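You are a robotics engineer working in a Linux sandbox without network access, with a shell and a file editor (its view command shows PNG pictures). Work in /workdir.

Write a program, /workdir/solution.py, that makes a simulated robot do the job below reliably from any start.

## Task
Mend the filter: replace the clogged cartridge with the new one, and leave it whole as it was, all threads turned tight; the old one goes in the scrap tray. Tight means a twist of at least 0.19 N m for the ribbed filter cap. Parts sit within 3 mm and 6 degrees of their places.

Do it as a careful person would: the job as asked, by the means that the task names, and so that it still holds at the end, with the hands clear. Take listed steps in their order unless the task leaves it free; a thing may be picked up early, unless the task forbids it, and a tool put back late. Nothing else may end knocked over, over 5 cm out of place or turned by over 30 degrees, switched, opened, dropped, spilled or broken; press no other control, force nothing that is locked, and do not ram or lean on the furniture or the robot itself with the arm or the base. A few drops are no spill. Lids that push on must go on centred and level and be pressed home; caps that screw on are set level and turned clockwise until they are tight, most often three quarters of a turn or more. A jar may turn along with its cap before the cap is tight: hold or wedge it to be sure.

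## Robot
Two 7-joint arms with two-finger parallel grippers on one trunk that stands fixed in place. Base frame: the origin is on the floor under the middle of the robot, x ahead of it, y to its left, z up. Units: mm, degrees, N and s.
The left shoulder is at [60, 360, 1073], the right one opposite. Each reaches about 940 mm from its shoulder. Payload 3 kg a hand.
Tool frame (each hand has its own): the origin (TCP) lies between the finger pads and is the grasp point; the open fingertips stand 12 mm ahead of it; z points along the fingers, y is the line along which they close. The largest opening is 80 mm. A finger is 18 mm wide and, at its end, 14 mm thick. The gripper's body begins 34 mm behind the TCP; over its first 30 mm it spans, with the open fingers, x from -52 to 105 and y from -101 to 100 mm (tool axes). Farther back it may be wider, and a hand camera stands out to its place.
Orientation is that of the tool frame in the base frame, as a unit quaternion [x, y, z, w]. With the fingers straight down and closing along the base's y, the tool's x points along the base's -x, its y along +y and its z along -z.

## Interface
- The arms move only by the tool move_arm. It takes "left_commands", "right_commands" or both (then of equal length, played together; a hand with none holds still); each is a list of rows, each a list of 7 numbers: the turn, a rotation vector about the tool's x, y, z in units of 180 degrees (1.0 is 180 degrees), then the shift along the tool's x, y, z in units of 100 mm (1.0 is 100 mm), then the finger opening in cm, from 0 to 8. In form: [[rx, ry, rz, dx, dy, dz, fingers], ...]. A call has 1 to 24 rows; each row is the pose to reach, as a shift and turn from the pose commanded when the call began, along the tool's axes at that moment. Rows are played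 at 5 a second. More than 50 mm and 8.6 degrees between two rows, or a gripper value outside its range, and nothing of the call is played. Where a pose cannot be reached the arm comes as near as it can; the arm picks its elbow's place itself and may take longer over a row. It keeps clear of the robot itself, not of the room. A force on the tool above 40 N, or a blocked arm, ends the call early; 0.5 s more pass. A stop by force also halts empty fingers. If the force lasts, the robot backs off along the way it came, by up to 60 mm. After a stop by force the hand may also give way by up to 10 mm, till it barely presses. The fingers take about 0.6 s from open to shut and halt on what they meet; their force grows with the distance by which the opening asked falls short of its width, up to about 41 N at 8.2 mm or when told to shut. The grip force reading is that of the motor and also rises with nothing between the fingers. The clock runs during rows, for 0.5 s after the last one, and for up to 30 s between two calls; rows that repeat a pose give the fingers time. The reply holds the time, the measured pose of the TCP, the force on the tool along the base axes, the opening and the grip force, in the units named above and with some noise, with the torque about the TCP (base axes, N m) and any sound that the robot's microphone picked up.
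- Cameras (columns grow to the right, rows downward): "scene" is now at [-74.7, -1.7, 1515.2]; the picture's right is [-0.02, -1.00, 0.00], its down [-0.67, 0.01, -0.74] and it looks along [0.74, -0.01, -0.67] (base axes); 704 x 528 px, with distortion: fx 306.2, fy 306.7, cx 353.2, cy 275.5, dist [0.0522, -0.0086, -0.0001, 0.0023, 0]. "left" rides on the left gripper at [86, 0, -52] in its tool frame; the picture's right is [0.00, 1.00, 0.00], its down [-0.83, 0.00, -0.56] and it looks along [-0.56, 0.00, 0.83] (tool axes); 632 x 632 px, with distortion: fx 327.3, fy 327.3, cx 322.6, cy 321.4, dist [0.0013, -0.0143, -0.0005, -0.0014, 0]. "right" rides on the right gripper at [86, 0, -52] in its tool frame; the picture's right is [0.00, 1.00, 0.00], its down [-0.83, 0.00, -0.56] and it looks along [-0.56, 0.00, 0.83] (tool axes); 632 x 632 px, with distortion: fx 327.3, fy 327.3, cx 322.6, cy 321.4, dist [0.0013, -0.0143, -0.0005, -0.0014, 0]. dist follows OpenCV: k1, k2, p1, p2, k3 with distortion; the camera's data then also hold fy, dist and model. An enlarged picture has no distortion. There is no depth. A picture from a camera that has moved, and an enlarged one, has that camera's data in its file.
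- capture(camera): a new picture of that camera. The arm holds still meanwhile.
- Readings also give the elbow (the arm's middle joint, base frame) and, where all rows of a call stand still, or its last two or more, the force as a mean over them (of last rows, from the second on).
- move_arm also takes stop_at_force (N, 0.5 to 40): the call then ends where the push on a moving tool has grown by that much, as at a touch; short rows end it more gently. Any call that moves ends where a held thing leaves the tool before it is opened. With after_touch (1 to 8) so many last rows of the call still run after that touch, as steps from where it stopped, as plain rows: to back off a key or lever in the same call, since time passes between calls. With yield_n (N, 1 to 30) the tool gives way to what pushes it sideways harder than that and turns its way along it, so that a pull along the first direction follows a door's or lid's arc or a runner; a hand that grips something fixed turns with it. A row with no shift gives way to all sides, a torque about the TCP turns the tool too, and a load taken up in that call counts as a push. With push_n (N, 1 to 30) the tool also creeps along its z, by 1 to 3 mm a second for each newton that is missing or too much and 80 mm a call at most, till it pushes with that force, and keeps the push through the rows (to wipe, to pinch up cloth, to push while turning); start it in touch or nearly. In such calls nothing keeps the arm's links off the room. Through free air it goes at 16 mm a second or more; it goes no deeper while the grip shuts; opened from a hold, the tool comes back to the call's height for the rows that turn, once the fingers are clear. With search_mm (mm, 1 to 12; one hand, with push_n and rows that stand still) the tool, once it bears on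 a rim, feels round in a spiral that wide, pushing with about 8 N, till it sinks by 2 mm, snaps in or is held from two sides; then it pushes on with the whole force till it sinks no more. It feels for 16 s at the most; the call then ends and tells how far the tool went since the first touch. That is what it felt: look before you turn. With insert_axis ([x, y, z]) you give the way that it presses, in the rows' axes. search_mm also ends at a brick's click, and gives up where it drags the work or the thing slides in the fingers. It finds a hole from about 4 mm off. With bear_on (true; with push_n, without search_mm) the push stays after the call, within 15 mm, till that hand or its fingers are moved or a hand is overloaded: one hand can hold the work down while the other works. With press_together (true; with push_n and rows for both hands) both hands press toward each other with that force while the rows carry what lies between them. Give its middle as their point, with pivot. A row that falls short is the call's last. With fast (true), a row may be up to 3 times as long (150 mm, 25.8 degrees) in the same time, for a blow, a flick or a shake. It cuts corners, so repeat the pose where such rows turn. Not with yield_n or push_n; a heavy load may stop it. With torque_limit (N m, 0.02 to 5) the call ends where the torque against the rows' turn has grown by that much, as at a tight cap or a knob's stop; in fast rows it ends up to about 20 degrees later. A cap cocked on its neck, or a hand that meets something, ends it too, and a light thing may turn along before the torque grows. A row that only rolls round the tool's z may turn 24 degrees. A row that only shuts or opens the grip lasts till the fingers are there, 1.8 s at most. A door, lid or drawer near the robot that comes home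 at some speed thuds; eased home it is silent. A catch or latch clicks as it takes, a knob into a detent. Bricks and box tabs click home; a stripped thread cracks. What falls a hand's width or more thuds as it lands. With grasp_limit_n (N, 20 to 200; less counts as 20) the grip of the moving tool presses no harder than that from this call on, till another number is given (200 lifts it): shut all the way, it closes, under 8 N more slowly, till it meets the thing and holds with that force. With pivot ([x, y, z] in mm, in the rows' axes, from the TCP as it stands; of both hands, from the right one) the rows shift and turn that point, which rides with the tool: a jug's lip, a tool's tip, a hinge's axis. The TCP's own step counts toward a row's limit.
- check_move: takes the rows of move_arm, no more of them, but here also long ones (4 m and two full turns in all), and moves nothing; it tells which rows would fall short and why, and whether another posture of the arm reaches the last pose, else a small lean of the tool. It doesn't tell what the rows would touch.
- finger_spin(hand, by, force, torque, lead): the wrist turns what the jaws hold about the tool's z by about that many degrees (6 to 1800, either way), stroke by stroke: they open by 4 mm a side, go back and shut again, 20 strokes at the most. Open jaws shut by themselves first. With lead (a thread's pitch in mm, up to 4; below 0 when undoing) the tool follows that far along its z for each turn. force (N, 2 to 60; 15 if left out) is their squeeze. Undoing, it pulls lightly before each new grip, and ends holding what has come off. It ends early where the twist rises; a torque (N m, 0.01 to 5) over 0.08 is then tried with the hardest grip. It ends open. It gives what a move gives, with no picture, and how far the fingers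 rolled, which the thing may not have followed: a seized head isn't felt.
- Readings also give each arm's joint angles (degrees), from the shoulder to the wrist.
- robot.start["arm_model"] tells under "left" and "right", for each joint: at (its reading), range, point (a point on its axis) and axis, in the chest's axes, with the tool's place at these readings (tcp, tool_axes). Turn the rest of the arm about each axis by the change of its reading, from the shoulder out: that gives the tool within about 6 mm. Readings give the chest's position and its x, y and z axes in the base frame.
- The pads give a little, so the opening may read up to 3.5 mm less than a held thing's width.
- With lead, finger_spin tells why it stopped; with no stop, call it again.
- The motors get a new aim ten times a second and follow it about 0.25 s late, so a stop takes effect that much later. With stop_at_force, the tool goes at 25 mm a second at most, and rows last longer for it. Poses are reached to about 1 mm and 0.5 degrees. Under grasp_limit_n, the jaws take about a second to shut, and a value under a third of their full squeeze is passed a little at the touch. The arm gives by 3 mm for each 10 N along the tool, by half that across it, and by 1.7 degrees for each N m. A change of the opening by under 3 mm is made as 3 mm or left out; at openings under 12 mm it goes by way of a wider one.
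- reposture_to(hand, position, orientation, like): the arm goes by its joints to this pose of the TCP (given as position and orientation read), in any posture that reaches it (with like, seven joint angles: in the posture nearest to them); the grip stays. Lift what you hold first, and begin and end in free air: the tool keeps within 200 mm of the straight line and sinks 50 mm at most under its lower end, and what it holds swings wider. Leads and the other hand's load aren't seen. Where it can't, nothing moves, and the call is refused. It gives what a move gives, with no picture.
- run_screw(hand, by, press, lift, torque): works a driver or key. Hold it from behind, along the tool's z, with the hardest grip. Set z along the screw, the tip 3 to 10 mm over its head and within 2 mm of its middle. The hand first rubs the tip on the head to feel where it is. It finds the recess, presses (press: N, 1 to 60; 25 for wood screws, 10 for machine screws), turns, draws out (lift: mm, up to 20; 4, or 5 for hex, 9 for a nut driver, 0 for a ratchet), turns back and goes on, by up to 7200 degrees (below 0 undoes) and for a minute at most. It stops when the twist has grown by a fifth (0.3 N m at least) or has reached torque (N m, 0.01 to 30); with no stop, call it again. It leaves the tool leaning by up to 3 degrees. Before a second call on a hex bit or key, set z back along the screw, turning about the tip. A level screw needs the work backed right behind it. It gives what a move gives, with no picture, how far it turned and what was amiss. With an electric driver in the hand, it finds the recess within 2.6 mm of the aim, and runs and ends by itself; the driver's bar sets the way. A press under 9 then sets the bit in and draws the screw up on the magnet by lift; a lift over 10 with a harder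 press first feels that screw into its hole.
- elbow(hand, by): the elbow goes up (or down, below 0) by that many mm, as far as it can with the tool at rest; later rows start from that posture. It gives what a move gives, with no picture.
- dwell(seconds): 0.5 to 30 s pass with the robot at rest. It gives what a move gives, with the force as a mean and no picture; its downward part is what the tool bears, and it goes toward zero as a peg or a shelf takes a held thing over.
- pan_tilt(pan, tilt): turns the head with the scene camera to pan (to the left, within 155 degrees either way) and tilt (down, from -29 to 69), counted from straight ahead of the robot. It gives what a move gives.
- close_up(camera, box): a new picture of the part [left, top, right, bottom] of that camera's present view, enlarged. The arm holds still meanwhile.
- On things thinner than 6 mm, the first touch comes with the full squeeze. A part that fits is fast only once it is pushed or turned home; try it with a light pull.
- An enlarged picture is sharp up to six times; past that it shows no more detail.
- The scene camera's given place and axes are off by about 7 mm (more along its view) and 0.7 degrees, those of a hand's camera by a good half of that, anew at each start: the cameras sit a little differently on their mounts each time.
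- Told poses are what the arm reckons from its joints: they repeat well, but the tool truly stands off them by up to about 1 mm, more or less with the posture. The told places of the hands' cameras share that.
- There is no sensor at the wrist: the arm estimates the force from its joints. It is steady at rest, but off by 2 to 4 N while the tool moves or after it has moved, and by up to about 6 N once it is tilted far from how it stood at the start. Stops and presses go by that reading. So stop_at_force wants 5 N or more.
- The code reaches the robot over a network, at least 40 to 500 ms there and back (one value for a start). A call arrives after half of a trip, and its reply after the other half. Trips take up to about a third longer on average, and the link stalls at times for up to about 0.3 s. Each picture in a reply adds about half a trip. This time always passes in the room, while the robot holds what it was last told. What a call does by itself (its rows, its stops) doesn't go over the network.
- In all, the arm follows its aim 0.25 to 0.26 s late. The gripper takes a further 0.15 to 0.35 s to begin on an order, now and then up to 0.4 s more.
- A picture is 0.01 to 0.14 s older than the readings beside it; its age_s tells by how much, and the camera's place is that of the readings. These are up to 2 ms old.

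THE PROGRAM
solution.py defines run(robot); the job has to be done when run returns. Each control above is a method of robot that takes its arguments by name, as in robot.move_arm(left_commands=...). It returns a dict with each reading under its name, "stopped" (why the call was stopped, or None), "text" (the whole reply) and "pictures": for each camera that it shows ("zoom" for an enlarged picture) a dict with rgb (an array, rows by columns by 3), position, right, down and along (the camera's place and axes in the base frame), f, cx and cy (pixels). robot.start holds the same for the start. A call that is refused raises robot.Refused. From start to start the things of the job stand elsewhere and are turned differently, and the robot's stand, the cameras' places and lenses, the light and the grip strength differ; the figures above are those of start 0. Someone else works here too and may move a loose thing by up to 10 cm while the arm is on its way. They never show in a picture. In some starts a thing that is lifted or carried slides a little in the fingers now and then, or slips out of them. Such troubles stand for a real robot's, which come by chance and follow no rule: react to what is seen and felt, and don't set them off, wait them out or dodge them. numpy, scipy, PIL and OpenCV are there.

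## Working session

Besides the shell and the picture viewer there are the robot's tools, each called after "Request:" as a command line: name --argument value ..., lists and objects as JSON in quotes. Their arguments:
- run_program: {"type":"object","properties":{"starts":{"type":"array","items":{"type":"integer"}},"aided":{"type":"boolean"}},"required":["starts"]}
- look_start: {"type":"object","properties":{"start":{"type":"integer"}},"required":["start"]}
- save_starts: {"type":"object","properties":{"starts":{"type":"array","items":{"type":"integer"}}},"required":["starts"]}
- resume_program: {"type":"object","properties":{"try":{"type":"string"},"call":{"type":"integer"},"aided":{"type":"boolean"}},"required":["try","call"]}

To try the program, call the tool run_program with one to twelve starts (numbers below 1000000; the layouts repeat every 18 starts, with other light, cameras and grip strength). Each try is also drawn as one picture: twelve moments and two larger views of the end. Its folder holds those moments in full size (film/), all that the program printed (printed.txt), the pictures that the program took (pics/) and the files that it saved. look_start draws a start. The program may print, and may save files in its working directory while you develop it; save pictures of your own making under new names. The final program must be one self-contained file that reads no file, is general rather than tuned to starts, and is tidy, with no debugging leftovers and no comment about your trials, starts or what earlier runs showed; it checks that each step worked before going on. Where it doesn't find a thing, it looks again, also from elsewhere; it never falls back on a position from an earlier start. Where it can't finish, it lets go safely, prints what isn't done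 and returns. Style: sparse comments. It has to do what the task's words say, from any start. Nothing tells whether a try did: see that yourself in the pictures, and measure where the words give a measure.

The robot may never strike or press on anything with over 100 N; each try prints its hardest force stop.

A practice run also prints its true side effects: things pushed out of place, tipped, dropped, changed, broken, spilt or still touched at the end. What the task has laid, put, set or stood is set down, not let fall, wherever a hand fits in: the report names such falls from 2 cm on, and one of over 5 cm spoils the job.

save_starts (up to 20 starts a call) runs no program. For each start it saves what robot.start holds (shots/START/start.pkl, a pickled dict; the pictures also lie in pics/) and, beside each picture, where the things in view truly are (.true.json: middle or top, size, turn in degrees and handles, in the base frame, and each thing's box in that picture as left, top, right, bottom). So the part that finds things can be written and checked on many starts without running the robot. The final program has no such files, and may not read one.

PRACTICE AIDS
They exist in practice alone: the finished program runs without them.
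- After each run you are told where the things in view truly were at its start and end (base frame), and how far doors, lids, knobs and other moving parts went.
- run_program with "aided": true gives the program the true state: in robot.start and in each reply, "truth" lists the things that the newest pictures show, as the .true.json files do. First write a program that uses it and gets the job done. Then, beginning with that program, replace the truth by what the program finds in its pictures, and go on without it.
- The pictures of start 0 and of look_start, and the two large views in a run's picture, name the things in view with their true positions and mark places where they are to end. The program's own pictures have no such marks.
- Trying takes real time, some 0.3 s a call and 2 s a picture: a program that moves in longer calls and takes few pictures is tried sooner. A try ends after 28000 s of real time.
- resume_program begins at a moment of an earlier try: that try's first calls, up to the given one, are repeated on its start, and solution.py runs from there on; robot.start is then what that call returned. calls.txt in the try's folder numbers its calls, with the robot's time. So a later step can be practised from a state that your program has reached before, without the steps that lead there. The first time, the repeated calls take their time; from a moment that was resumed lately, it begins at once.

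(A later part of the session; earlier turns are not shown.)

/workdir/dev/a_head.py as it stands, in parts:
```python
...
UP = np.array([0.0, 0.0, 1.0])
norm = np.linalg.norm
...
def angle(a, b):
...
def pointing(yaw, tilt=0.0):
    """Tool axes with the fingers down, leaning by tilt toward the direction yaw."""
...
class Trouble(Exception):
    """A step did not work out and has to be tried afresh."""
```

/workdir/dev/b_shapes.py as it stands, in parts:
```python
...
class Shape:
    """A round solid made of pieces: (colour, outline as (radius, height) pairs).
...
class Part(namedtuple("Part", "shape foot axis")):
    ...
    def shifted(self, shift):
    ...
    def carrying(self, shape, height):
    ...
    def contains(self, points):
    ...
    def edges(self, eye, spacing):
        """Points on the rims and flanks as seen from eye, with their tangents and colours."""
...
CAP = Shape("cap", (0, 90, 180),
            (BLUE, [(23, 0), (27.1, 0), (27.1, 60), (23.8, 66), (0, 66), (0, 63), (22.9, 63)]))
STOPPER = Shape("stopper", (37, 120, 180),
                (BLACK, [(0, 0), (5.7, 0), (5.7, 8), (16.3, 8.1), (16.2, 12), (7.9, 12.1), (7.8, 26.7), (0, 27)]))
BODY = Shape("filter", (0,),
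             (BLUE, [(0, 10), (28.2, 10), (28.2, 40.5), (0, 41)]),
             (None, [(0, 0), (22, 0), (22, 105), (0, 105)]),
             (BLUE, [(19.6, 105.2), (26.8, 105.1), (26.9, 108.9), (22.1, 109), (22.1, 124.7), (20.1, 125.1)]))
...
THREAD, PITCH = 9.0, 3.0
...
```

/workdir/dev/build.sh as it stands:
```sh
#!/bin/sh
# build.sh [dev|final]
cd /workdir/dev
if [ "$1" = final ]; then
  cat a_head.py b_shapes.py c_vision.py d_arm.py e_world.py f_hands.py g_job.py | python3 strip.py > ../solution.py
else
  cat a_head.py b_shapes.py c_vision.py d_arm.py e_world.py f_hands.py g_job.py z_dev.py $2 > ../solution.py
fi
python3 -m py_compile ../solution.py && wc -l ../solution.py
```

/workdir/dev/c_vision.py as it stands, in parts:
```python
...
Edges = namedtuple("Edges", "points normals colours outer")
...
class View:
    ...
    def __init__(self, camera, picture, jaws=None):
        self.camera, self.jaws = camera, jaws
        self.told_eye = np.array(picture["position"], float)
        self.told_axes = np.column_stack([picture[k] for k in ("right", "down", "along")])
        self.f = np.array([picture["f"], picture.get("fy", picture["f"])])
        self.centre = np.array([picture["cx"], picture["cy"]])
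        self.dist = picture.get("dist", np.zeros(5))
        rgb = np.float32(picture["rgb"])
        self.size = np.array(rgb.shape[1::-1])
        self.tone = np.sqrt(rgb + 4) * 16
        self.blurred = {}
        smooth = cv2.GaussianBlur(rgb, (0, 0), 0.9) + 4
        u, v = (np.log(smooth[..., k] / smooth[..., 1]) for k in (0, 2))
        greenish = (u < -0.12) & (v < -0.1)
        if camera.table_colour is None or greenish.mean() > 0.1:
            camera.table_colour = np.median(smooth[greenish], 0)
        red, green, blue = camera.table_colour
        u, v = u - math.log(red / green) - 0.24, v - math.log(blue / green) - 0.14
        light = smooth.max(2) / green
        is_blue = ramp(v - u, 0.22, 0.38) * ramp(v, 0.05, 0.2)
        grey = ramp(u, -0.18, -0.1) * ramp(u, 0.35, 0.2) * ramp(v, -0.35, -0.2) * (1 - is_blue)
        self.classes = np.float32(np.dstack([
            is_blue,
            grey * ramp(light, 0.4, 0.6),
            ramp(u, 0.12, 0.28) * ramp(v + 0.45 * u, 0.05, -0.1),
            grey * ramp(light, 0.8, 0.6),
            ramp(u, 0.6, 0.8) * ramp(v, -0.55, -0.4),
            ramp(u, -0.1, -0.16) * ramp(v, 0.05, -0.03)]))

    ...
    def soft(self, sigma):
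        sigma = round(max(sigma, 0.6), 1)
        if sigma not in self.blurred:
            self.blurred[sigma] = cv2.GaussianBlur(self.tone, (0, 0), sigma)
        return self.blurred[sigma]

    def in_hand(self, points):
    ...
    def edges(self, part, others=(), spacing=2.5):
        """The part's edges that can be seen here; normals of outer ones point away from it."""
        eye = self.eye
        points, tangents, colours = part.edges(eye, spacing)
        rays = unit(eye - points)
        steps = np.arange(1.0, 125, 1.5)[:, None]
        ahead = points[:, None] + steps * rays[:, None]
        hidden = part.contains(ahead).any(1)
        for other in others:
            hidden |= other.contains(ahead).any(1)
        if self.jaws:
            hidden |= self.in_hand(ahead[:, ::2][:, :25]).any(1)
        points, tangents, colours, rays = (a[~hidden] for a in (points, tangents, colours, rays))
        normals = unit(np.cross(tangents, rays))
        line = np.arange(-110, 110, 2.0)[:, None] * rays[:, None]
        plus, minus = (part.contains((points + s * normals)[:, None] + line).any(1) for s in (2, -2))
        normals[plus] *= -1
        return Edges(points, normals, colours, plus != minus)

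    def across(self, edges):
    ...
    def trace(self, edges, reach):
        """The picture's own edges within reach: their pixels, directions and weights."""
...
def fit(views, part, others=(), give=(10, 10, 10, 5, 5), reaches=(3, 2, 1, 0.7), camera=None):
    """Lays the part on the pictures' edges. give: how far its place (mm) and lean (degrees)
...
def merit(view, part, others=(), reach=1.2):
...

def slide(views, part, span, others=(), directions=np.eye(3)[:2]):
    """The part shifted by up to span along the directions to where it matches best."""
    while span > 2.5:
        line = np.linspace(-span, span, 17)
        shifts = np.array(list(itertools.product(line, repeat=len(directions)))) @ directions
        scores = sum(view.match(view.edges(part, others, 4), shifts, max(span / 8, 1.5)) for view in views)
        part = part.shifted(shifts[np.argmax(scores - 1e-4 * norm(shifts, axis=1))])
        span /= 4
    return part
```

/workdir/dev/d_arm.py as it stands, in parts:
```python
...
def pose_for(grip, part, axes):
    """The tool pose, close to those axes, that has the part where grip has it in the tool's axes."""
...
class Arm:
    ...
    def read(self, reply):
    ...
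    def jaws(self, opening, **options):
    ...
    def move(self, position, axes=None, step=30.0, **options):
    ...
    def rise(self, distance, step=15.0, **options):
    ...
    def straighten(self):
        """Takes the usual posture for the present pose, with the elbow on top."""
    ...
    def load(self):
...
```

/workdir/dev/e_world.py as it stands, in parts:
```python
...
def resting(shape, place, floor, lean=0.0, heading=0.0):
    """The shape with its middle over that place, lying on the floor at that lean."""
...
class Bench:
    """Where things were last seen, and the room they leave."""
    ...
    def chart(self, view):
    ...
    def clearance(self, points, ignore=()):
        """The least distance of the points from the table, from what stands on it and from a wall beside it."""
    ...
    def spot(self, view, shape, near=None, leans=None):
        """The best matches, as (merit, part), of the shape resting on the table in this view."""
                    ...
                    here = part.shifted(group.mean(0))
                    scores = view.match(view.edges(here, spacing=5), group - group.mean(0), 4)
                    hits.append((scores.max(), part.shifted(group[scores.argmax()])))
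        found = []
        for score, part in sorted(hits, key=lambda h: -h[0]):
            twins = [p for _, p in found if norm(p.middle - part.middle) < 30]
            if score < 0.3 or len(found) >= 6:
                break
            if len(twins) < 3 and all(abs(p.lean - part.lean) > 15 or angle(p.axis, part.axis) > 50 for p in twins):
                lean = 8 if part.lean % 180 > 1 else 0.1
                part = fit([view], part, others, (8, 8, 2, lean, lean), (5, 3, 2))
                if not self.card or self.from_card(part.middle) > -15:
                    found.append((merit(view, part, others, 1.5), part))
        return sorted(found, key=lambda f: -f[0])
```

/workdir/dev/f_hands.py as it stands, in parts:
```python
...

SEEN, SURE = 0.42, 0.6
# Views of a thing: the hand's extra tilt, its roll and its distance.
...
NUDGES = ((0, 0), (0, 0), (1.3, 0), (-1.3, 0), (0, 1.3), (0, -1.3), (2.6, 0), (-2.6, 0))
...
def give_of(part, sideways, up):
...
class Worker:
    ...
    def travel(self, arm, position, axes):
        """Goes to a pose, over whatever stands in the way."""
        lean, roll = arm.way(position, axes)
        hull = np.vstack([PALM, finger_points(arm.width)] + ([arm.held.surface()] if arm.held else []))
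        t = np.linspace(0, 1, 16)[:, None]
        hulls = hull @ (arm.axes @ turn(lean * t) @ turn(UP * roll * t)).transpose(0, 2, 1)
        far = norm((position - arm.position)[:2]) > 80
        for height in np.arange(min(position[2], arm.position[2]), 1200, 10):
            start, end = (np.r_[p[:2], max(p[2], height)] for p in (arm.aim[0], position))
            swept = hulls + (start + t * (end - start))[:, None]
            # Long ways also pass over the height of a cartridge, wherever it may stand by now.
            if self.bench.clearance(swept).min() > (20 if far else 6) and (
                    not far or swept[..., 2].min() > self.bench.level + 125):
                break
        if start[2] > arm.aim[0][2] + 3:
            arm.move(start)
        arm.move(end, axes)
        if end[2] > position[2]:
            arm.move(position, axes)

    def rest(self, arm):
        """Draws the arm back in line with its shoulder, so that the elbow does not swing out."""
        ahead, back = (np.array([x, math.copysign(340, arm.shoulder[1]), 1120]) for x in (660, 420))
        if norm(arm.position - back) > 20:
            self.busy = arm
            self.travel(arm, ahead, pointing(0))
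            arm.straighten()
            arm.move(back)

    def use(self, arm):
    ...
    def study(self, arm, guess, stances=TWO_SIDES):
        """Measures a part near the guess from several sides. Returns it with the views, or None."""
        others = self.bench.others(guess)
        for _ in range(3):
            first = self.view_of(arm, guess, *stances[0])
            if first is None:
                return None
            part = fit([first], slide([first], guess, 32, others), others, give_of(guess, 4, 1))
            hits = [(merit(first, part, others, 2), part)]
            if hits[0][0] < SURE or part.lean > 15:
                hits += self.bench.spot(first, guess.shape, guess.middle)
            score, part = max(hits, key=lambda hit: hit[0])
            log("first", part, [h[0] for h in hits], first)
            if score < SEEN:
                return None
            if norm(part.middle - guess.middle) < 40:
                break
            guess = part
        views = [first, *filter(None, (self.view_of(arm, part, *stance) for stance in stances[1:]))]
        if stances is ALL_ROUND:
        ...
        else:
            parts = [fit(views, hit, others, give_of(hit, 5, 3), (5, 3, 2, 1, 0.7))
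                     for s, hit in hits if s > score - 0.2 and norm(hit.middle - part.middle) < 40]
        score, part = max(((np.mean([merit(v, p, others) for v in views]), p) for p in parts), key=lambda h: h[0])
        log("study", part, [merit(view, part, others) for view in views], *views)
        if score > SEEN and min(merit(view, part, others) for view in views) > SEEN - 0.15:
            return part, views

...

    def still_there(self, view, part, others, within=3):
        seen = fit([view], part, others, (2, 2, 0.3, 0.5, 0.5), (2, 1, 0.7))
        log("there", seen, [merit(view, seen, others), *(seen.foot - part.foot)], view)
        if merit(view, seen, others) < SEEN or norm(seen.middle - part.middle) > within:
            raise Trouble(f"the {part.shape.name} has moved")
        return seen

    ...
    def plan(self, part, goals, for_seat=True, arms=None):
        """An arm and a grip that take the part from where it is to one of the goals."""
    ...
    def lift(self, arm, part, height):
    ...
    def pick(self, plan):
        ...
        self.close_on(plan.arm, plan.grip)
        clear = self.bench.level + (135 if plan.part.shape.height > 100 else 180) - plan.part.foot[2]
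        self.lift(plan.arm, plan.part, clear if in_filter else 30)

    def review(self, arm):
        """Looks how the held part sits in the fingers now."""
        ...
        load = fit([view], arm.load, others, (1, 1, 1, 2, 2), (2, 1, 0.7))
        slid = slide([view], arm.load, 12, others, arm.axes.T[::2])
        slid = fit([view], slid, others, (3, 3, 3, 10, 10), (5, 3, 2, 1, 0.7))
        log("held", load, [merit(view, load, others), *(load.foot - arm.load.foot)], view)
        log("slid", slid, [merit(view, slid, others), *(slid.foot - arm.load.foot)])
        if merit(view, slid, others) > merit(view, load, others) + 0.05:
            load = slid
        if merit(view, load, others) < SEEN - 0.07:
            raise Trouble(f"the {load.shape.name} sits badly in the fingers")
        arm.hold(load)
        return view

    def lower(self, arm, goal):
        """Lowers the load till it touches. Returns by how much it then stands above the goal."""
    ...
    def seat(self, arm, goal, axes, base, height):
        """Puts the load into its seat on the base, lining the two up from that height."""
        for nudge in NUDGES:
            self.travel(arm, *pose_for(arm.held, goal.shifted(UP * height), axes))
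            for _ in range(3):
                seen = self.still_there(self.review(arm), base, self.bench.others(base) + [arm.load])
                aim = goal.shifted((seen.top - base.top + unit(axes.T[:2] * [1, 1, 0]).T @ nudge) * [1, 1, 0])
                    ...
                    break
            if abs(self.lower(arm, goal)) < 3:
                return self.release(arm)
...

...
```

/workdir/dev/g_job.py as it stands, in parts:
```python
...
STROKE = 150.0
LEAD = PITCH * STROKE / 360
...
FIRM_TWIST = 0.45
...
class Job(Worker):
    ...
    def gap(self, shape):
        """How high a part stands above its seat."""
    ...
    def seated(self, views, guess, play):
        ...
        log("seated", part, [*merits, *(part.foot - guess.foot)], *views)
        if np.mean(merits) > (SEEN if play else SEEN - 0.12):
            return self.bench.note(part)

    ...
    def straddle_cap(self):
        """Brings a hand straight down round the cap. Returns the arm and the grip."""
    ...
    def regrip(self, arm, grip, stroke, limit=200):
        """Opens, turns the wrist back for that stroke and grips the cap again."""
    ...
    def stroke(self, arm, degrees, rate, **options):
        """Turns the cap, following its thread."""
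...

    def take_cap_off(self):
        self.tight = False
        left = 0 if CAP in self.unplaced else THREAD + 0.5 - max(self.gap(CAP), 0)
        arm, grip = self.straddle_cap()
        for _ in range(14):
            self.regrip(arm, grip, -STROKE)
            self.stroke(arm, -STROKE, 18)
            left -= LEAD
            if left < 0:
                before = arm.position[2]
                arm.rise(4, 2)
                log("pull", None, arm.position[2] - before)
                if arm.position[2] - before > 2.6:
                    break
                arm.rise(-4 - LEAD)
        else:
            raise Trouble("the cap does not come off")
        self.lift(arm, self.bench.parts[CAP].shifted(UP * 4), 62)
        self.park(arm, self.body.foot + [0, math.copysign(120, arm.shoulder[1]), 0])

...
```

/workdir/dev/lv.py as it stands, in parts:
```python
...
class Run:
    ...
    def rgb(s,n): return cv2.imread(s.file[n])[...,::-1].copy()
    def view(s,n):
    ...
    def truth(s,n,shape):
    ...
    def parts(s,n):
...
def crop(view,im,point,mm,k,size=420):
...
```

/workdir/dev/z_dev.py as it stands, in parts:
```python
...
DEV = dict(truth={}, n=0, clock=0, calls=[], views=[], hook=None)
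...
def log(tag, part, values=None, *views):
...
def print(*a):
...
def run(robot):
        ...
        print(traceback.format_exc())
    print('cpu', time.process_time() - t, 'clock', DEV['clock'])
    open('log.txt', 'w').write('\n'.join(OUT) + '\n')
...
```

```bash
cd /workdir; cat > dev/q5.py <<'E'
import pickle,sys,numpy as np
np.set_printoptions(precision=0,suppress=True,linewidth=200)
for d in sys.argv[1:]:
    try: C=pickle.load(open(d+'/rec.pkl','rb'))['calls']
    except Exception: continue
    s=d
    for side in ('left','right'):
        q=np.array([[i]+list(c[2][side+'_joint angles']) for i,c in enumerate(C) if side+'_joint angles' in c[2]])
        k=q[:,6].argmin(); j=abs(q[:,3]).argmax()
        s+=f' | {side} minq5 {q[k]} maxq2 {q[j]}'
    print(s)
E
python3 dev/q5.py runs/018_* runs/017_*; python3 - <<'E'
import pickle
C=pickle.load(open('/workdir/runs/018_start7/rec.pkl','rb'))['calls']
print(C[0][2]['arm_model']['left']['range'])
E
for d in runs/018_*; do echo $d; grep -h "Trouble" $d/log.txt; done
```

```text
runs/018_start15 | left minq5 [ 30.  37.  32.   1. 111. -19.  -5.  17.] maxq2 [ 26.  21.  50.  32.  66. -26.  71. -94.] | right minq5 [ 16.  25.  15.  -4. 142.  -5. -19.   4.] maxq2 [ 18. -28.   9.  32. 102.  -5.  71.   5.]
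runs/018_start16 | left minq5 [154.  21.  32.  -9. 118.  -3.   1.  12.] maxq2 [ 25.  25.  65.  22.  42. -23.  56. -98.] | right minq5 [ 15.  16.  32.   0. 111.  -4.  -5.   3.] maxq2 [122.   2.  28.  24. 109. -16.  46. -70.]
runs/018_start17 | left minq5 [ 30.  24.  26.  -1. 122.  -9.  -9.   8.] maxq2 [ 26.   4.  39.  29.  82. -20.  64. -94.] | right minq5 [ 15.  30.  34.   0. 108. -10.  -4.   9.] maxq2 [  79.    2.   46.   30.   68.  -22.   71. -157.]
runs/018_start19 | left minq5 [ 29.  42.  24.  -4. 126. -17. -12.  15.] maxq2 [ 25.  14.  36.  35.  90. -23.  61. -92.] | right minq5 [ 15.  34.  10.  -8. 149.  -4. -21.   4.] maxq2 [ 17. -62.  20.  73. 101. -20.  74.  16.]
runs/018_start20 | left minq5 [ 30.  32.  28.  -2. 118. -14.  -8.  13.] maxq2 [ 26.  10.  43.  32.  78. -23.  66. -93.] | right minq5 [ 15.  30.  25.  -3. 125. -10. -12.   9.] maxq2 [ 11.   5.  36.  30.  88. -20.  61. -94.]
runs/018_start21 | left minq5 [113.   5.  34.   5. 119.  14.  -2. -21.] maxq2 [ 26.  21.  57.  27.  57. -28.  51. -94.] | right minq5 [ 15.  17.  28.  -1. 118.  -5.  -9.   4.] maxq2 [ 11.  -2.  41.  26.  78. -18.  65. -96.]
runs/018_start22 | left minq5 [ 30.  25.  34.   1. 108.  -8.  -4.   7.] maxq2 [ 26.  12.  53.  26.  56. -21.  74. -97.] | right minq5 [ 16.  27.  36.   1. 104.  -7.  -2.   6.] maxq2 [ 12.  17.  58.  24.  48. -21.  77. -98.]
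runs/018_start23 | left minq5 [ 32.  37.  35.   3. 106. -19.  -3.  16.] maxq2 [ 28.  26.  56.  30.  54. -25.  76. -96.] | right minq5 [ 16.  23.  16.  -6. 141.  -5. -18.   5.] maxq2 [125.   5.  10.  28. 135.  -8.  36. -74.]
runs/018_start26 | left minq5 [ 30.  33.  25.  -3. 123. -13. -11.  12.] maxq2 [ 26.   7.  38.  32.  86. -22.  62. -93.] | right minq5 [ 15.  32.  24.  -4. 126. -12. -12.  12.] maxq2 [ 11.   4.  36.  32.  90. -21.  60. -93.]
runs/018_start30 | left minq5 [ 31.  36.  40.   3.  96. -14.   2.  11.] maxq2 [ 27.  24.  56.  29.  57. -26.  63. -95.] | right minq5 [173. -13.  40.  19. 120. -53. -26.  13.] maxq2 [176. -67.  29.  82. 101. -30.  77.  22.]
runs/018_start7 | left minq5 [ 29.  44.  16. -11. 141. -12. -19.  12.] maxq2 [ 32. -60.  17.  68. 102. -17.  72.  13.] | right minq5 [ 15.  44.  15. -10. 142. -10. -19.   9.] maxq2 [ 17. -59.  18.  69. 101. -17.  73.  13.]
runs/017_start5 | left minq5 [ 28.  39.  36.   2. 105. -14.  -3.  11.] maxq2 [ 24.  28.  57.  28.  51. -24.  76. -96.] | right minq5 [ 13.  20.  16.  -1. 141.  -2. -18.   2.] maxq2 [120.   4.   8.  28. 137.  -7.  36. -75.]
[[-164.0, 164.0], [-99.0, 99.0], [-164.0, 164.0], [6.0, 174.0], [-164.0, 164.0], [-33.0, 179.0], [-209.0, 119.0]]
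runs/018_start15
runs/018_start16
runs/018_start17
Trouble: the stopper does not go into its seat.
Trouble: the stopper cannot be gripped where it is.
Trouble: the stopper cannot be gripped where it is.
Trouble: the stopper cannot be gripped where it is.
Trouble: the stopper cannot be gripped where it is.
Trouble: the stopper cannot be gripped where it is.
Trouble: the stopper cannot be gripped where it is.
runs/018_start19
runs/018_start20
runs/018_start21
Trouble: the cap has moved.
runs/018_start22
runs/018_start23
runs/018_start24
runs/018_start26
Trouble: the cap slipped out of the fingers.
runs/018_start30
Trouble: the new cartridge slipped out of the fingers.
runs/018_start7grep: runs/018_start24/log.txt: No such file or directory
```

```bash
cd /workdir; python3 - <<'E'
import re
p='dev/c_vision.py'; s=open(p).read()
s=s.replace("""        plus, minus = (part.contains((points + s * normals)[:, None] + line).any(1) for s in (2, -2))
        normals[plus] *= -1
        return Edges(points, normals, colours, plus != minus)
""","""
        def covered(offset):
            return part.contains((points + offset * normals)[:, None] + line).any(1)

        plus, minus = covered(2), covered(-2)
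        normals[plus] *= -1
        return Edges(points, normals, colours, (plus != minus) & ~covered(0.1))
""")
s=s.replace("""        if sigma not in self.blurred:
            self.blurred[sigma] = cv2.GaussianBlur(self.tone, (0, 0), sigma)
        return self.blurred[sigma]
""","""        if sigma != self.blurred[0]:
            self.blurred = sigma, cv2.GaussianBlur(self.tone, (0, 0), sigma)
        return self.blurred[1]
""").replace("self.blurred = {}","self.blurred = 0, None")
open(p,'w').write(s)
p='dev/b_shapes.py'; s=open(p).read()
s=s.replace('Shape("stopper", (37, 120, 180),','Shape("stopper", (0, 37, 120, 180),')
open(p,'w').write(s)
E
cat > /tmp/e1.py <<'E'
exec(open('/workdir/dev/lv.py').read())
import collections
res=collections.defaultdict(list)
for d in sorted(glob.glob('/workdir/runs/018_*')):
    try: r=Run(d)
    except Exception: continue
    if r.file is None: print('nofiles',d); continue
    for n in sorted({l[1] for l in r.logged}):
        if n>260: break
        v=r.view(n)
        ps=r.parts(n)
        for tag,p in ps:
            others=[q for t,q in ps if t=='held' and tag=='there']
            res[tag,p.shape.name,len(p.shape.members)].append(merit(v,p,others))
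for k,v in sorted(res.items()): print(k,len(v),np.percentile(v,(0,10,50,100)))
E
time python3 /tmp/e1.py
```

```text
('first', 'cap', 1) 13 [0.79 0.79 0.8  0.8 ]
('first', 'filter', 1) 14 [0.5  0.66 0.69 0.76]
('first', 'filter', 2) 36 [0.09 0.15 0.41 0.71]
('first', 'filter', 3) 23 [0.43 0.5  0.63 0.75]
('first', 'filter', 4) 30 [0.71 0.72 0.74 0.79]
('first', 'new cartridge', 1) 14 [0.79 0.79 0.8  0.83]
('first', 'old cartridge', 1) 6 [0.75 0.77 0.8  0.8 ]
('first', 'old cartridge', 2) 11 [0.67 0.68 0.7  0.74]
('first', 'stopper', 1) 2 [0.71 0.72 0.75 0.8 ]
('held', 'cap', 1) 32 [0.55 0.6  0.73 0.79]
('held', 'new cartridge', 1) 12 [0.48 0.62 0.72 0.8 ]
('held', 'old cartridge', 2) 22 [0.49 0.69 0.73 0.77]
('held', 'stopper', 1) 22 [0.35 0.61 0.69 0.82]
('new', 'new cartridge', 1) 11 [0.72 0.73 0.75 0.78]
('seated', 'cap', 1) 62 [0.75 0.77 0.78 0.79]
('seated', 'new cartridge', 1) 51 [0.09 0.25 0.38 0.46]
('seated', 'old cartridge', 1) 22 [0.09 0.11 0.12 0.15]
('seated', 'stopper', 1) 66 [0.69 0.72 0.79 0.82]
('study', 'cap', 1) 24 [0.   0.77 0.79 0.8 ]
('study', 'filter', 1) 28 [0.5  0.66 0.68 0.76]
('study', 'filter', 2) 137 [0.46 0.6  0.68 0.79]
('study', 'filter', 3) 46 [0.41 0.51 0.6  0.75]
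('study', 'filter', 4) 60 [0.69 0.71 0.73 0.8 ]
('study', 'new cartridge', 1) 26 [0.78 0.8  0.8  0.83]
('study', 'old cartridge', 1) 11 [0.71 0.72 0.77 0.8 ]
('study', 'old cartridge', 2) 22 [0.55 0.6  0.65 0.71]
('study', 'stopper', 1) 4 [0.79 0.79 0.79 0.79]
('there', 'cap', 1) 33 [0.   0.76 0.78 0.8 ]
('there', 'filter', 1) 12 [0.42 0.46 0.66 0.67]
('there', 'filter', 3) 10 [0.61 0.63 0.64 0.67]
('there', 'new cartridge', 1) 32 [0.31 0.33 0.4  0.81]
('there', 'old cartridge', 2) 22 [0.3  0.31 0.55 0.75]
('there', 'stopper', 1) 11 [0.75 0.76 0.79 0.8 ]
real	0m55.692s
user	0m54.984s
sys	0m0.474s
```

```bash
cd /workdir; cat > /tmp/e1.py <<'E'
exec(open('/workdir/dev/lv.py').read())
import collections
res=collections.defaultdict(list)
for d in sorted(glob.glob('/workdir/runs/018_*')):
    try: r=Run(d)
    except Exception: continue
    body=None
    for n in sorted({l[1] for l in r.logged}):
        if n>260: break
        ps=r.parts(n)
        for tag,p in ps:
            if tag=='study' and BODY in p.shape.members: body=p._replace(shape=BODY)
        if n<36: continue
        v=r.view(n)
        for tag,p in ps:
            if tag in('first',): continue
            others=[q for t,q in ps if t=='held' and tag=='there']
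            if BODY not in p.shape.members: others.append(body)
            if p.shape.name=='old cartridge' and tag=='seated': others.append(p.carrying(STOPPER,100))
            res[tag,p.shape.name,len(p.shape.members)].append(merit(v,p,others))
            if tag=='held' and p.shape is STOPPER and n<166:
                sl=slide([v],p,12,others,v.jaws[1].T[::2]); sl=fit([v],sl,others,(3,3,3,10,10),(5,3,2,1,0.7))
                s2=slide([v],p,12,others,v.jaws[1].T[::2]); s2=fit([v],s2,others,(2,2,2,2,2),(3,2,1,0.7))
                t=r.truth(n,STOPPER)
                print(d[-8:],n,'held %.2f'%merit(v,p,others),p.middle-t['centre'],'%.0f'%p.lean,'slid %.2f'%merit(v,sl,others),sl.middle-t['centre'],'%.0f'%sl.lean,'tight %.2f'%merit(v,s2,others),s2.middle-t['centre'],'%.0f'%s2.lean, t['tilt'])
for k,v in sorted(res.items()): print(k,len(v),np.percentile(v,(0,10,50,100)))
E
time python3 /tmp/e1.py
```

```text
_start15 164 held 0.78 [ 0.53 -0.62 -0.45] 1 slid 0.78 [ 1.11 -1.04 -0.92] 1 tight 0.78 [ 1.39 -1.25 -1.17] 1 0
_start16 161 held 0.80 [-0.99 -0.44  0.26] 0 slid 0.79 [-0.58 -0.82  0.22] 1 tight 0.79 [-0.61 -0.8   0.22] 1 1
_start17 164 held 0.76 [ 0.06 -0.18 -1.4 ] 1 slid 0.77 [ 0.59 -0.44 -1.91] 2 tight 0.76 [ 0.85 -0.6  -2.1 ] 2 1
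_start19 164 held 0.75 [ 0.84  0.24 -0.22] 2 slid 0.76 [ 1.74 -0.18 -0.95] 4 tight 0.75 [ 1.87 -0.34 -1.04] 2 0
_start20 165 held 0.77 [ 0.75 -0.78 -0.62] 1 slid 0.77 [ 1.61 -1.26 -1.3 ] 2 tight 0.78 [ 1.48 -1.25 -1.28] 2 0
_start21 165 held 0.82 [-0.12  0.02  0.4 ] 0 slid 0.82 [ 0.36 -0.23  0.36] 1 tight 0.82 [ 0.15 -0.14  0.38] 0 1
_start22 164 held 0.74 [-0.75 -0.56  0.29] 2 slid 0.74 [-0.32 -0.79 -0.16] 3 tight 0.74 [ 0.07 -1.   -0.36] 2 1
_start23 165 held 0.67 [0.26 0.84 0.37] 1 slid 0.76 [-0.83  2.16  0.44] 8 tight 0.77 [ 0.76  0.45 -0.92] 1 1
('held', 'cap', 1) 32 [0.55 0.6  0.73 0.79]
('held', 'new cartridge', 1) 12 [0.48 0.62 0.72 0.8 ]
('held', 'old cartridge', 2) 22 [0.49 0.69 0.73 0.77]
('held', 'stopper', 1) 22 [0.35 0.61 0.69 0.82]
('new', 'new cartridge', 1) 3 [0.72 0.72 0.73 0.78]
('seated', 'cap', 1) 61 [0.75 0.77 0.78 0.79]
('seated', 'new cartridge', 1) 51 [0.06 0.35 0.62 0.73]
('seated', 'old cartridge', 1) 22 [0.31 0.34 0.39 0.52]
('seated', 'stopper', 1) 66 [0.69 0.72 0.79 0.82]
('study', 'cap', 1) 24 [0.   0.77 0.79 0.8 ]
('study', 'filter', 1) 28 [0.5  0.66 0.68 0.76]
('study', 'filter', 2) 27 [0.59 0.61 0.64 0.68]
('study', 'filter', 3) 46 [0.41 0.51 0.6  0.75]
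('study', 'filter', 4) 59 [0.69 0.71 0.73 0.8 ]
('study', 'new cartridge', 1) 26 [0.78 0.8  0.8  0.83]
('study', 'old cartridge', 1) 11 [0.71 0.72 0.77 0.8 ]
('study', 'old cartridge', 2) 22 [0.55 0.6  0.65 0.71]
('study', 'stopper', 1) 4 [0.79 0.79 0.79 0.79]
('there', 'cap', 1) 33 [0.   0.76 0.78 0.8 ]
('there', 'filter', 1) 12 [0.42 0.46 0.66 0.67]
('there', 'filter', 3) 10 [0.61 0.63 0.64 0.67]
('there', 'new cartridge', 1) 32 [0.55 0.61 0.67 0.81]
('there', 'old cartridge', 2) 22 [0.6  0.65 0.71 0.75]
('there', 'stopper', 1) 11 [0.75 0.76 0.79 0.8 ]
real	0m44.713s
user	0m44.461s
sys	0m0.355s
```

```bash
cd /workdir; python3 - <<'E'
p='dev/c_vision.py'; s=open(p).read()
s=s.replace("""        sigma = round(max(sigma, 0.6), 1)
        if sigma != self.blurred[0]:
            self.blurred = sigma, cv2.GaussianBlur(self.tone, (0, 0), sigma)
        return self.blurred[1]
""","""        sigma = 0.6 * 1.2 ** round(math.log(max(sigma / 0.6, 1), 1.2))
        if sigma not in self.blurred:
            self.blurred = dict(list(self.blurred.items())[-2:])
            self.blurred[sigma] = cv2.GaussianBlur(self.tone, (0, 0), sigma)
        return self.blurred[sigma]
""").replace("self.blurred = 0, None","self.blurred = {}")
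open(p,'w').write(s)
E
cat > /tmp/e2.py <<'E'
exec(open('/workdir/dev/lv.py').read())
exec(open('/workdir/dev/f_hands.py').read().split('class Worker')[0])
r=Run('/workdir/runs/018_start17')
b=Bench(); b.chart(r.view(35)); b.level=741
vs=[r.view(235),r.view(237)]
t=r.truth(235,STOPPER); print(t)
hits=b.spot(vs[0],STOPPER,np.array([642,-90,750.]))
ims=[]
for s,h in hits:
    for up in (3,1):
        p=fit(vs,h,(),give_of(h,5,up),(5,3,2,1,.7))
        print('%.2f lean %.0f'%(s,h.lean),up,'->',p.middle-t['centre'],'%.0f'%p.lean,np.array([merit(v,p) for v in vs]))
for v,n in zip(vs,(235,237)): ims.append(crop(v,r.rgb(n),np.array(t['centre']),35,1))
cv2.imwrite('/tmp/m.png',np.hstack(ims)[...,::-1])
E
time python3 /tmp/e2.py
```

```text
{'name': 'cartridge stopper', 'centre': [642.0, -90.0, 754.0], 'size': [33.0, 33.0, 27.0], 'yaw': -100.0, 'tilt': 0, 'foot_top_z': [740.0, 767.0]}
0.80 lean 0 3 -> [-0.25  1.06  2.22] 1 [0.78 0.78]
0.80 lean 0 1 -> [-0.21  1.13  2.04] 1 [0.78 0.78]
0.71 lean 30 3 -> [-1.21  0.43  2.11] 18 [0.7  0.69]
0.71 lean 30 1 -> [-1.11  0.53  1.66] 18 [0.7  0.69]
0.68 lean 38 3 -> [ 1.33 -0.18 -0.11] 30 [0.58 0.52]
0.68 lean 38 1 -> [ 1.47 -0.43  0.71] 29 [0.56 0.51]
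0.42 lean 39 3 -> [-121.29  -25.21    0.14] 38 [0.39 0.  ]
0.42 lean 39 1 -> [-120.56  -25.67    1.17] 39 [0.37 0.  ]
0.42 lean 123 3 -> [-118.52  -19.46   -1.62] 125 [0.33 0.  ]
0.42 lean 123 1 -> [-117.41  -20.33   -0.1 ] 126 [0.34 0.  ]
0.39 lean 34 3 -> [-119.04  -22.51    0.86] 33 [0.36 0.  ]
0.39 lean 34 1 -> [-118.96  -22.6     1.25] 32 [0.34 0.  ]
real	0m2.036s
user	0m2.156s
sys	0m0.080s
```

View /tmp/m.png

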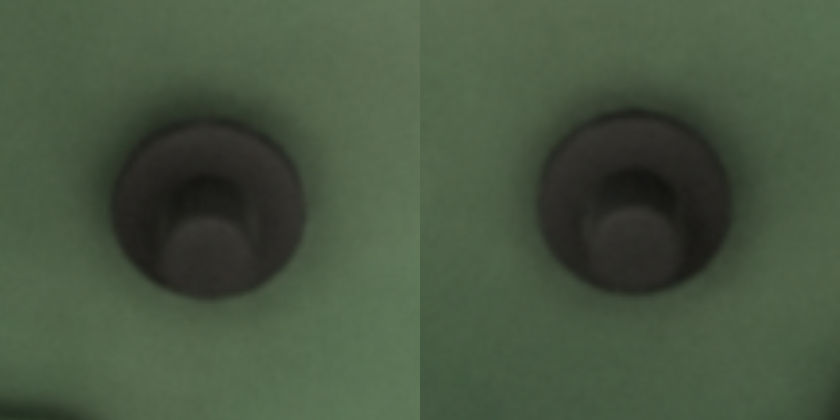

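```bash
cd /workdir; cat > /tmp/e2.py <<'E'
exec(open('/workdir/dev/lv.py').read())
exec(open('/workdir/dev/f_hands.py').read().split('class Worker')[0])
r=Run('/workdir/runs/018_start17')
b=Bench(); b.chart(r.view(35)); b.level=741
vs=[r.view(235),r.view(237)]
t=r.truth(235,STOPPER); print(t)
hits=b.spot(vs[0],STOPPER,np.array([642,-90,750.]))[:3]+b.spot(vs[0],STOPPER,np.array([642,-90,750.]),(180,))[:1]+b.spot(vs[0],STOPPER,np.array([642,-90,750.]),(120,))[:2]
def support(v,p):
    e=v.edges(p); w=v.trace(e,1.0)[2]; return w.mean(), w[~e.outer].mean()
for s,h in hits:
    for up in (3,.5):
        p=fit(vs,h,(),give_of(h,5,up),(5,3,2,1,.7))
        print('%.2f lean %.0f'%(s,h.lean),up,'->',p.middle-t['centre'],'%.0f'%p.lean,np.array([merit(v,p) for v in vs]),np.array([support(v,p) for v in vs]).ravel(), 'low %.1f'%(p.foot[2]-resting(STOPPER,p.foot,741,p.lean).foot[2]))
E
time python3 /tmp/e2.py
```

```text
{'name': 'cartridge stopper', 'centre': [642.0, -90.0, 754.0], 'size': [33.0, 33.0, 27.0], 'yaw': -100.0, 'tilt': 0, 'foot_top_z': [740.0, 767.0]}
0.80 lean 0 3 -> [-0.25  1.06  2.22] 1 [0.78 0.78] [0.73 0.51 0.8  0.6 ] low 1.6
0.80 lean 0 0.5 -> [-0.13  1.26  1.64] 1 [0.78 0.79] [0.73 0.53 0.81 0.61] low 1.0
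0.71 lean 30 3 -> [-1.21  0.43  2.11] 18 [0.7  0.69] [0.6  0.27 0.64 0.26] low 0.5
0.71 lean 30 0.5 -> [-1.04  0.6   1.26] 18 [0.67 0.69] [0.56 0.28 0.68 0.29] low -0.3
0.68 lean 38 3 -> [ 1.33 -0.18 -0.11] 30 [0.58 0.52] [0.47 0.1  0.43 0.19] low -1.7
0.68 lean 38 0.5 -> [ 1.53 -0.51  0.88] 29 [0.55 0.51] [0.44 0.08 0.4  0.2 ] low -0.7
0.78 lean 180 3 -> [-0.43  0.77 -4.66] 177 [0.79 0.79] [0.65 0.33 0.71 0.4 ] low -5.3
0.78 lean 180 0.5 -> [-1.57 -0.28 -1.38] 175 [0.5  0.73] [0.47 0.46 0.71 0.41] low -2.2
0.77 lean 122 3 -> [-0.13  2.84 -2.72] 126 [0.74 0.41] [0.58 0.14 0.35 0.24] low -3.8
0.77 lean 122 0.5 -> [ 0.06  1.49 -0.03] 123 [0.76 0.36] [0.56 0.2  0.27 0.16] low -0.7
0.52 lean 125 3 -> [-2.2   0.65  0.61] 128 [0.44 0.38] [0.39 0.24 0.33 0.23] low -0.7
0.52 lean 125 0.5 -> [-2.19  0.91 -0.18] 127 [0.44 0.37] [0.36 0.21 0.34 0.23] low -1.4
real	0m2.577s
user	0m2.676s
sys	0m0.080s
```

```bash
cd /workdir; python3 - <<'E'
def sub(p, *pairs):
    s=open(p).read()
    for a,b in pairs:
        assert s.count(a)==1,(p,a,s.count(a))
        s=s.replace(a,b)
    open(p,'w').write(s)
sub('dev/c_vision.py',("""def slide(views""",'''def likeness(views, part, others):
    """Like merit, but counts the inner edges too: they tell poses with the same outline apart."""
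    return np.mean([merit(view, part, others) + view.trace(view.edges(part, others), 1)[2].mean() / 2
                    for view in views])


def slide(views'''))
sub('dev/e_world.py',("if len(twins) < 3 and all(abs(p.lean - part.lean) > 15 or angle(p.axis, part.axis) > 50 for p in twins):",
"""alike = [p for p in twins if abs(p.lean - part.lean) < 15]
            if len(alike) < 2 and all(angle(p.axis, part.axis) > 50 for p in alike) and (
                    near is not None or len(twins) < 3):"""))
sub('dev/f_hands.py',
("""            if self.bench.clearance(swept).min() > (20 if far else 6) and (
                    not far or swept[..., 2].min() > self.bench.level + 125):""",
"""            if self.bench.clearance(swept).min() > (margin if far else 6) and (
                    not far or swept[..., 2].min() > self.bench.level + 105 + margin):"""),
("""        far = norm((position - arm.position)[:2]) > 80
""","""        far, margin = norm((position - arm.position)[:2]) > 80, 30 if arm.held else 20
"""),
("""        ahead, back = (np.array([x, math.copysign(340, arm.shoulder[1]), 1120]) for x in (660, 420))
        if norm(arm.position - back) > 20:
            self.busy = arm
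            self.travel(arm, ahead, pointing(0))
            arm.straighten()
            arm.move(back)
""","""        middle, ahead, back = (np.array([x, math.copysign(y, arm.shoulder[1]), 1120])
                               for x, y in ((660, 120), (660, 340), (420, 340)))
        if norm(arm.position - back) > 20:
            self.busy = arm
            for place in (middle, ahead) if arm.joints[5] < 15 else (ahead,):
                self.travel(arm, place, pointing(0))
                arm.straighten()
            arm.move(back)
"""),
("if hits[0][0] < SURE or part.lean > 15:","if hits[0][0] < SURE or part.lean > 15 or guess.shape in self.unplaced:"),
("give_of(hit, 5, 3), (5, 3, 2, 1, 0.7))","give_of(hit, 5, 1 if len(hits) > 1 else 3), (5, 3, 2, 1, 0.7))"),
("""        score, part = max(((np.mean([merit(v, p, others) for v in views]), p) for p in parts), key=lambda h: h[0])
        log("study", part, [merit(view, part, others) for view in views], *views)
        if score > SEEN and min(merit(view, part, others) for view in views) > SEEN - 0.15:
""","""        part = max(parts, key=lambda p: likeness(views, p, others))
        merits = [merit(view, part, others) for view in views]
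        log("study", part, merits, *views)
        if np.mean(merits) > SEEN and min(merits) > FAINT:
"""),
("SEEN, SURE = 0.42, 0.6","FAINT, SEEN, SURE = 0.3, 0.42, 0.6"),
("if merit(view, seen, others) < SEEN or norm","if merit(view, seen, others) < FAINT or norm"),
("(135 if plan.part.shape.height > 100 else 180)","(160 if plan.part.shape.height > 100 else 185)"),
("""        slid = slide([view], arm.load, 12, others, arm.axes.T[::2])
        slid = fit([view], slid, others, (3, 3, 3, 10, 10), (5, 3, 2, 1, 0.7))
        log("held", load, [merit(view, load, others), *(load.foot - arm.load.foot)], view)
        log("slid", slid, [merit(view, slid, others), *(slid.foot - arm.load.foot)])
        if merit(view, slid, others) > merit(view, load, others) + 0.05:
            load = slid
        if merit(view, load, others) < SEEN - 0.07:
""","""        shifted = slide([view], arm.load, 16, others, arm.axes.T[::2])
        for lean, gain in ((2, 0.05), (10, 0.12)):
            slid = fit([view], shifted, others, (2, 2, 2, lean, lean), (5, 3, 2, 1, 0.7))
            if merit(view, slid, others) > merit(view, load, others) + gain:
                log("slid", slid, [merit(view, slid, others), merit(view, load, others), *(slid.foot - arm.load.foot)])
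                load = slid
        log("held", load, [merit(view, load, others), *(load.foot - arm.load.foot)], view)
        if merit(view, load, others) < FAINT:
"""),
("""        for nudge in NUDGES:
            self.travel(arm, *pose_for(arm.held, goal.shifted(UP * height), axes))
            for _ in range(3):
""","""        self.travel(arm, *pose_for(arm.held, goal.shifted(UP * (height + 25)), axes))
        self.review(arm)
        for nudge in NUDGES:
            arm.move(*pose_for(arm.held, goal.shifted(UP * height), axes), step=12)
            for _ in range(3):
"""),
("if abs(self.lower(arm, goal)) < 3:","if abs(self.lower(arm, goal)) < 4:"),
)
sub('dev/g_job.py',
("(SEEN if play else SEEN - 0.12)","(SEEN if play else FAINT)"),
("""    def take_cap_off(self):
        self.tight = False
        left = 0 if CAP in self.unplaced else THREAD + 0.5 - max(self.gap(CAP), 0)
        arm, grip = self.straddle_cap()
        for _ in range(14):
            self.regrip(arm, grip, -STROKE)
            self.stroke(arm, -STROKE, 18)
            left -= LEAD
            if left < 0:
                before = arm.position[2]
                arm.rise(4, 2)
                log("pull", None, arm.position[2] - before)
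                if arm.position[2] - before > 2.6:
                    break
                arm.rise(-4 - LEAD)
        else:
            raise Trouble("the cap does not come off")
        self.lift(arm, self.bench.parts[CAP].shifted(UP * 4), 62)
""","""    def pulls_free(self, arm):
        \"\"\"Tries the cap with a light pull.\"\"\"
        before = arm.position[2]
        arm.rise(4, 2)
        log("pull", None, arm.position[2] - before)
        if arm.position[2] - before > 2.6:
            return True
        arm.rise(-4 - LEAD / 2)
        return False

    def take_cap_off(self):
        self.tight = False
        loose = CAP in self.unplaced or self.gap(CAP) > THREAD - 2.5
        thread = -1 if loose else THREAD + 0.5 - max(self.gap(CAP), 0)
        arm, grip = self.straddle_cap()
        self.regrip(arm, grip, -STROKE)
        for count in range(14):
            if thread < 0 and self.pulls_free(arm):
                break
            if count:
                self.regrip(arm, grip, -STROKE)
            self.stroke(arm, -STROKE, 18, torque_limit=FIRM_TWIST if thread < PITCH else 3)
            thread -= LEAD
        else:
            raise Trouble("the cap does not come off")
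        self.lift(arm, self.bench.parts[CAP].shifted(UP * 4), 80)
"""))
sub('dev/z_dev.py',("print('cpu', time.process_time() - t, 'clock', DEV['clock'])","import resource; print('cpu %.0f' % (time.process_time() - t), 'clock', DEV['clock'], 'MB', resource.getrusage(0).ru_maxrss // 1024)"))
E
python3 dev/calls.py runs/018_start22 44 80 x | cut -c1-200 | grep -v "0. 0. 0. 0. 0. 0." | head -30; dev/build.sh dev
```

```text
44 move_ r 3 [ 0.   0.  29.5  0.   0.   0.  75.5]  -> [750.8  16.9 899.5] yaw -1.0 tilt 0 w 76.2 F [-2.9, -0.6, 0.5] Tz 0.14  
46 move_ r 10 [  -0.    -0.  -150.    -0.    -0.    -1.2    0. ]  -> [751.3  16.7 900.8] yaw 149.4 tilt 0 w 52.8 F [3.6, -0.4, 0.1] Tz -0.04  
47 move_ r 2 [ 0.   0.   0.   0.   0.   0.  75.5]  -> [751.4  16.8 900.8] yaw 149.6 tilt 0 w 75.8 F [-1.2, 0.8, -0.2] Tz -0.01  
48 move_ r 8 [  0.    0.  144.6   0.    0.    0.   75.5]  -> [750.6  17.7 900.9] yaw 4.7 tilt 0 w 75.8 F [-1.6, -1.2, 0.0] Tz -0.13  
50 move_ r 10 [  -0.    -0.  -150.    -0.    -0.    -1.2    0. ]  -> [751.4  16.8 902.1] yaw 154.7 tilt 0 w 53.8 F [4.7, 1.8, -1.5] Tz -0.02  
51 move_ r 2 [ 0.   0.   0.   0.   0.   0.  75.5]  -> [751.4  16.8 902.1] yaw 154.9 tilt 0 w 75.5 F [-0.8, 0.8, -0.6] Tz 0.01  
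52 move_ r 8 [  0.    0.  149.5   0.    0.    0.   75.5]  -> [750.8  17.4 902. ] yaw 5.3 tilt 0 w 75.5 F [-1.4, 0.1, 0.1] Tz 0.02  
54 move_ r 10 [  -0.    -0.  -150.    -0.    -0.    -1.2    0. ]  -> [751.2  17.  903.2] yaw 155.5 tilt 0 w 53.8 F [2.1, -0.1, -0.5] Tz -0.05  
55 move_ r 2 [ 0.   0.   0.   0.   0.   0.  75.5]  -> [751.3  17.  903.2] yaw 155.6 tilt 0 w 75.5 F [-2.3, -0.1, 0.8] Tz 0.0  
56 move_ r 8 [  0.    0.  150.1   0.    0.    0.   75.5]  -> [750.2  17.5 902.2] yaw 4.7 tilt 0 w 75.5 F [-0.7, 0.2, 0.6] Tz 0.13  
58 move_ r 10 [  -0.    -0.  -150.    -0.    -0.    -1.2    0. ]  -> [751.5  16.8 904.2] yaw 155.3 tilt 0 w 53.4 F [3.3, -1.6, -1.0] Tz 0.1  
59 move_ r 2 [ 0.   0.   0.   0.   0.   0.  75.5]  -> [751.5  16.8 904.2] yaw 155.4 tilt 0 w 75.5 F [-2.0, -2.0, -0.8] Tz 0.13  
60 move_ r 8 [  0.    0.  149.9   0.    0.    0.   75.5]  -> [750.4  17.6 903.9] yaw 5.0 tilt 0 w 75.5 F [-1.8, 1.4, 0.2] Tz 0.02  
62 move_ r 10 [  -0.    -0.  -150.    -0.    -0.    -1.2    0. ]  -> [751.3  17.  905.1] yaw 155.3 tilt 0 w 53.1 F [2.1, -1.3, -1.2] Tz -0.03  
63 move_ r 2 [ 0.   0.   0.   0.   0.   0.  75.5]  -> [751.4  16.9 905.1] yaw 155.5 tilt 0 w 75.2 F [-1.7, -1.4, -0.7] Tz 0.01  
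64 move_ r 8 [  0.    0.  149.8   0.    0.    0.   75.5]  -> [751.   17.4 904.9] yaw 5.4 tilt 0 w 75.2 F [-0.7, -1.0, 0.8] Tz 0.05  
66 move_ r 10 [  -0.    -0.  -150.    -0.    -0.    -1.2    0. ]  -> [751.6  16.6 905.8] yaw 155.8 tilt 0 w 53.1 F [1.3, -1.2, -0.7] Tz -0.01  
67 move_ r 2 [ 0.   0.   0.   0.   0.   0.  75.5]  -> [750.4  17.3 907. ] yaw 155.3 tilt 0 w 75.2 F [-1.3, -0.7, -1.0] Tz 0.03  
68 move_ r 8 [  0.    0.  149.4   0.    0.    0.   75.5]  -> [750.3  17.6 906.8] yaw 6.1 tilt 0 w 75.2 F [-1.3, -0.5, -0.6] Tz 0.02  
70 move_ r 10 [  -0.    -0.  -150.    -0.    -0.    -1.2    0. ]  -> [751.4  16.7 908. ] yaw 156.1 tilt 0 w 53.1 F [2.6, 0.2, -1.7] Tz 0.03  
71 move_ r 2 [ 0.   0.   0.   0.   0.   0.  75.5]  -> [751.4  16.7 908. ] yaw 156.2 tilt 0 w 75.2 F [-2.7, -0.7, -1.3] Tz -0.03  
72 move_ r 8 [  0.    0.  150.7   0.    0.    0.   75.5]  -> [750.6  17.3 907.9] yaw 5.0 tilt 0 w 75.2 F [-1.8, -1.2, 0.0] Tz -0.08  
74 move_ r 10 [  -0.    -0.  -150.    -0.    -0.    -1.2    0. ]  -> [751.   17.1 909. ] yaw 155.2 tilt 0 w 52.8 F [-1.4, -0.1, 0.1] Tz -0.06  
75 move_ r 5 [ 0. -0.  0.  0. -0. -4.  0.]  -> [750.9  17.2 912.3] yaw 155.2 tilt 0 w 52.8 F [-0.4, 0.3, -0.7] Tz -0.14  
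76 move_ r 10 [ -0.  -0.   0.   0.  -0. -12.   0.] {'stop_a': 10} -> [750.9  17.4 924.6] yaw 155.2 tilt 0 w 52.8 F [-1.0, 0.1, 0.2] Tz -0.01  
77 move_ r 7 [ -0.   -0.    0.   -0.1   0.1 -50.2   0. ]  -> [750.4  17.5 975. ] yaw 155.2 tilt 0 w 52.8 F [-0.4, -1.0, -1.6] Tz -0.1  
78 move_ r 4 [-0.  -0.   0.   0.   0.  -8.9  0. ]  -> [750.4  17.2 984.2] yaw 155.2 tilt 0 w 52.8 F [-0.3, -0.6, -1.4] Tz -0.2  
79 move_ r 24 [ -0.   -0.1 108.   49.4 144.9   0.1   0. ]  -> [ 734.3 -135.3  984.1] yaw 47.4 tilt 0 w 52.8 F [0.2, -0.6, -0.6] Tz 0.05  
80 move_ r 9 [ -0.    0.   32.2  36.4 -27.2  -0.1   0. ]  -> [ 730.3 -180.8  983.6] yaw 15.1 tilt 0 w 52.8 F [-1.2, 1.9, 0.2] Tz -0.06  
1414 ../solution.py
```

```bash
cd /workdir; python3 - <<'E'
def sub(p, *pairs):
    s=open(p).read()
    for a,b in pairs:
        assert s.count(a)==1,(p,a,s.count(a))
        s=s.replace(a,b)
    open(p,'w').write(s)
sub('dev/f_hands.py',("others, within=3):","others, within=3, least=SEEN):"),("if merit(view, seen, others) < FAINT or norm","if merit(view, seen, others) < least or norm"),
("self.bench.others(base) + [arm.load])","self.bench.others(base) + [arm.load], least=FAINT)"))
E
cat > dev/sub.py <<'E'
def sub(p, *pairs):
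    p='/workdir/dev/'+p
    s=open(p).read()
    for a,b in pairs:
        assert s.count(a)==1,(p,a,s.count(a))
        s=s.replace(a,b)
    open(p,'w').write(s)
E
cat > dev/x_cfg.py <<'E'

DROP_SHAPES = [('stopper', False)]
DROP_CALLS = [1, 1, 2]
E
dev/build.sh dev "x_cfg.py x_drop.py"
```

```text
1448 ../solution.py
```

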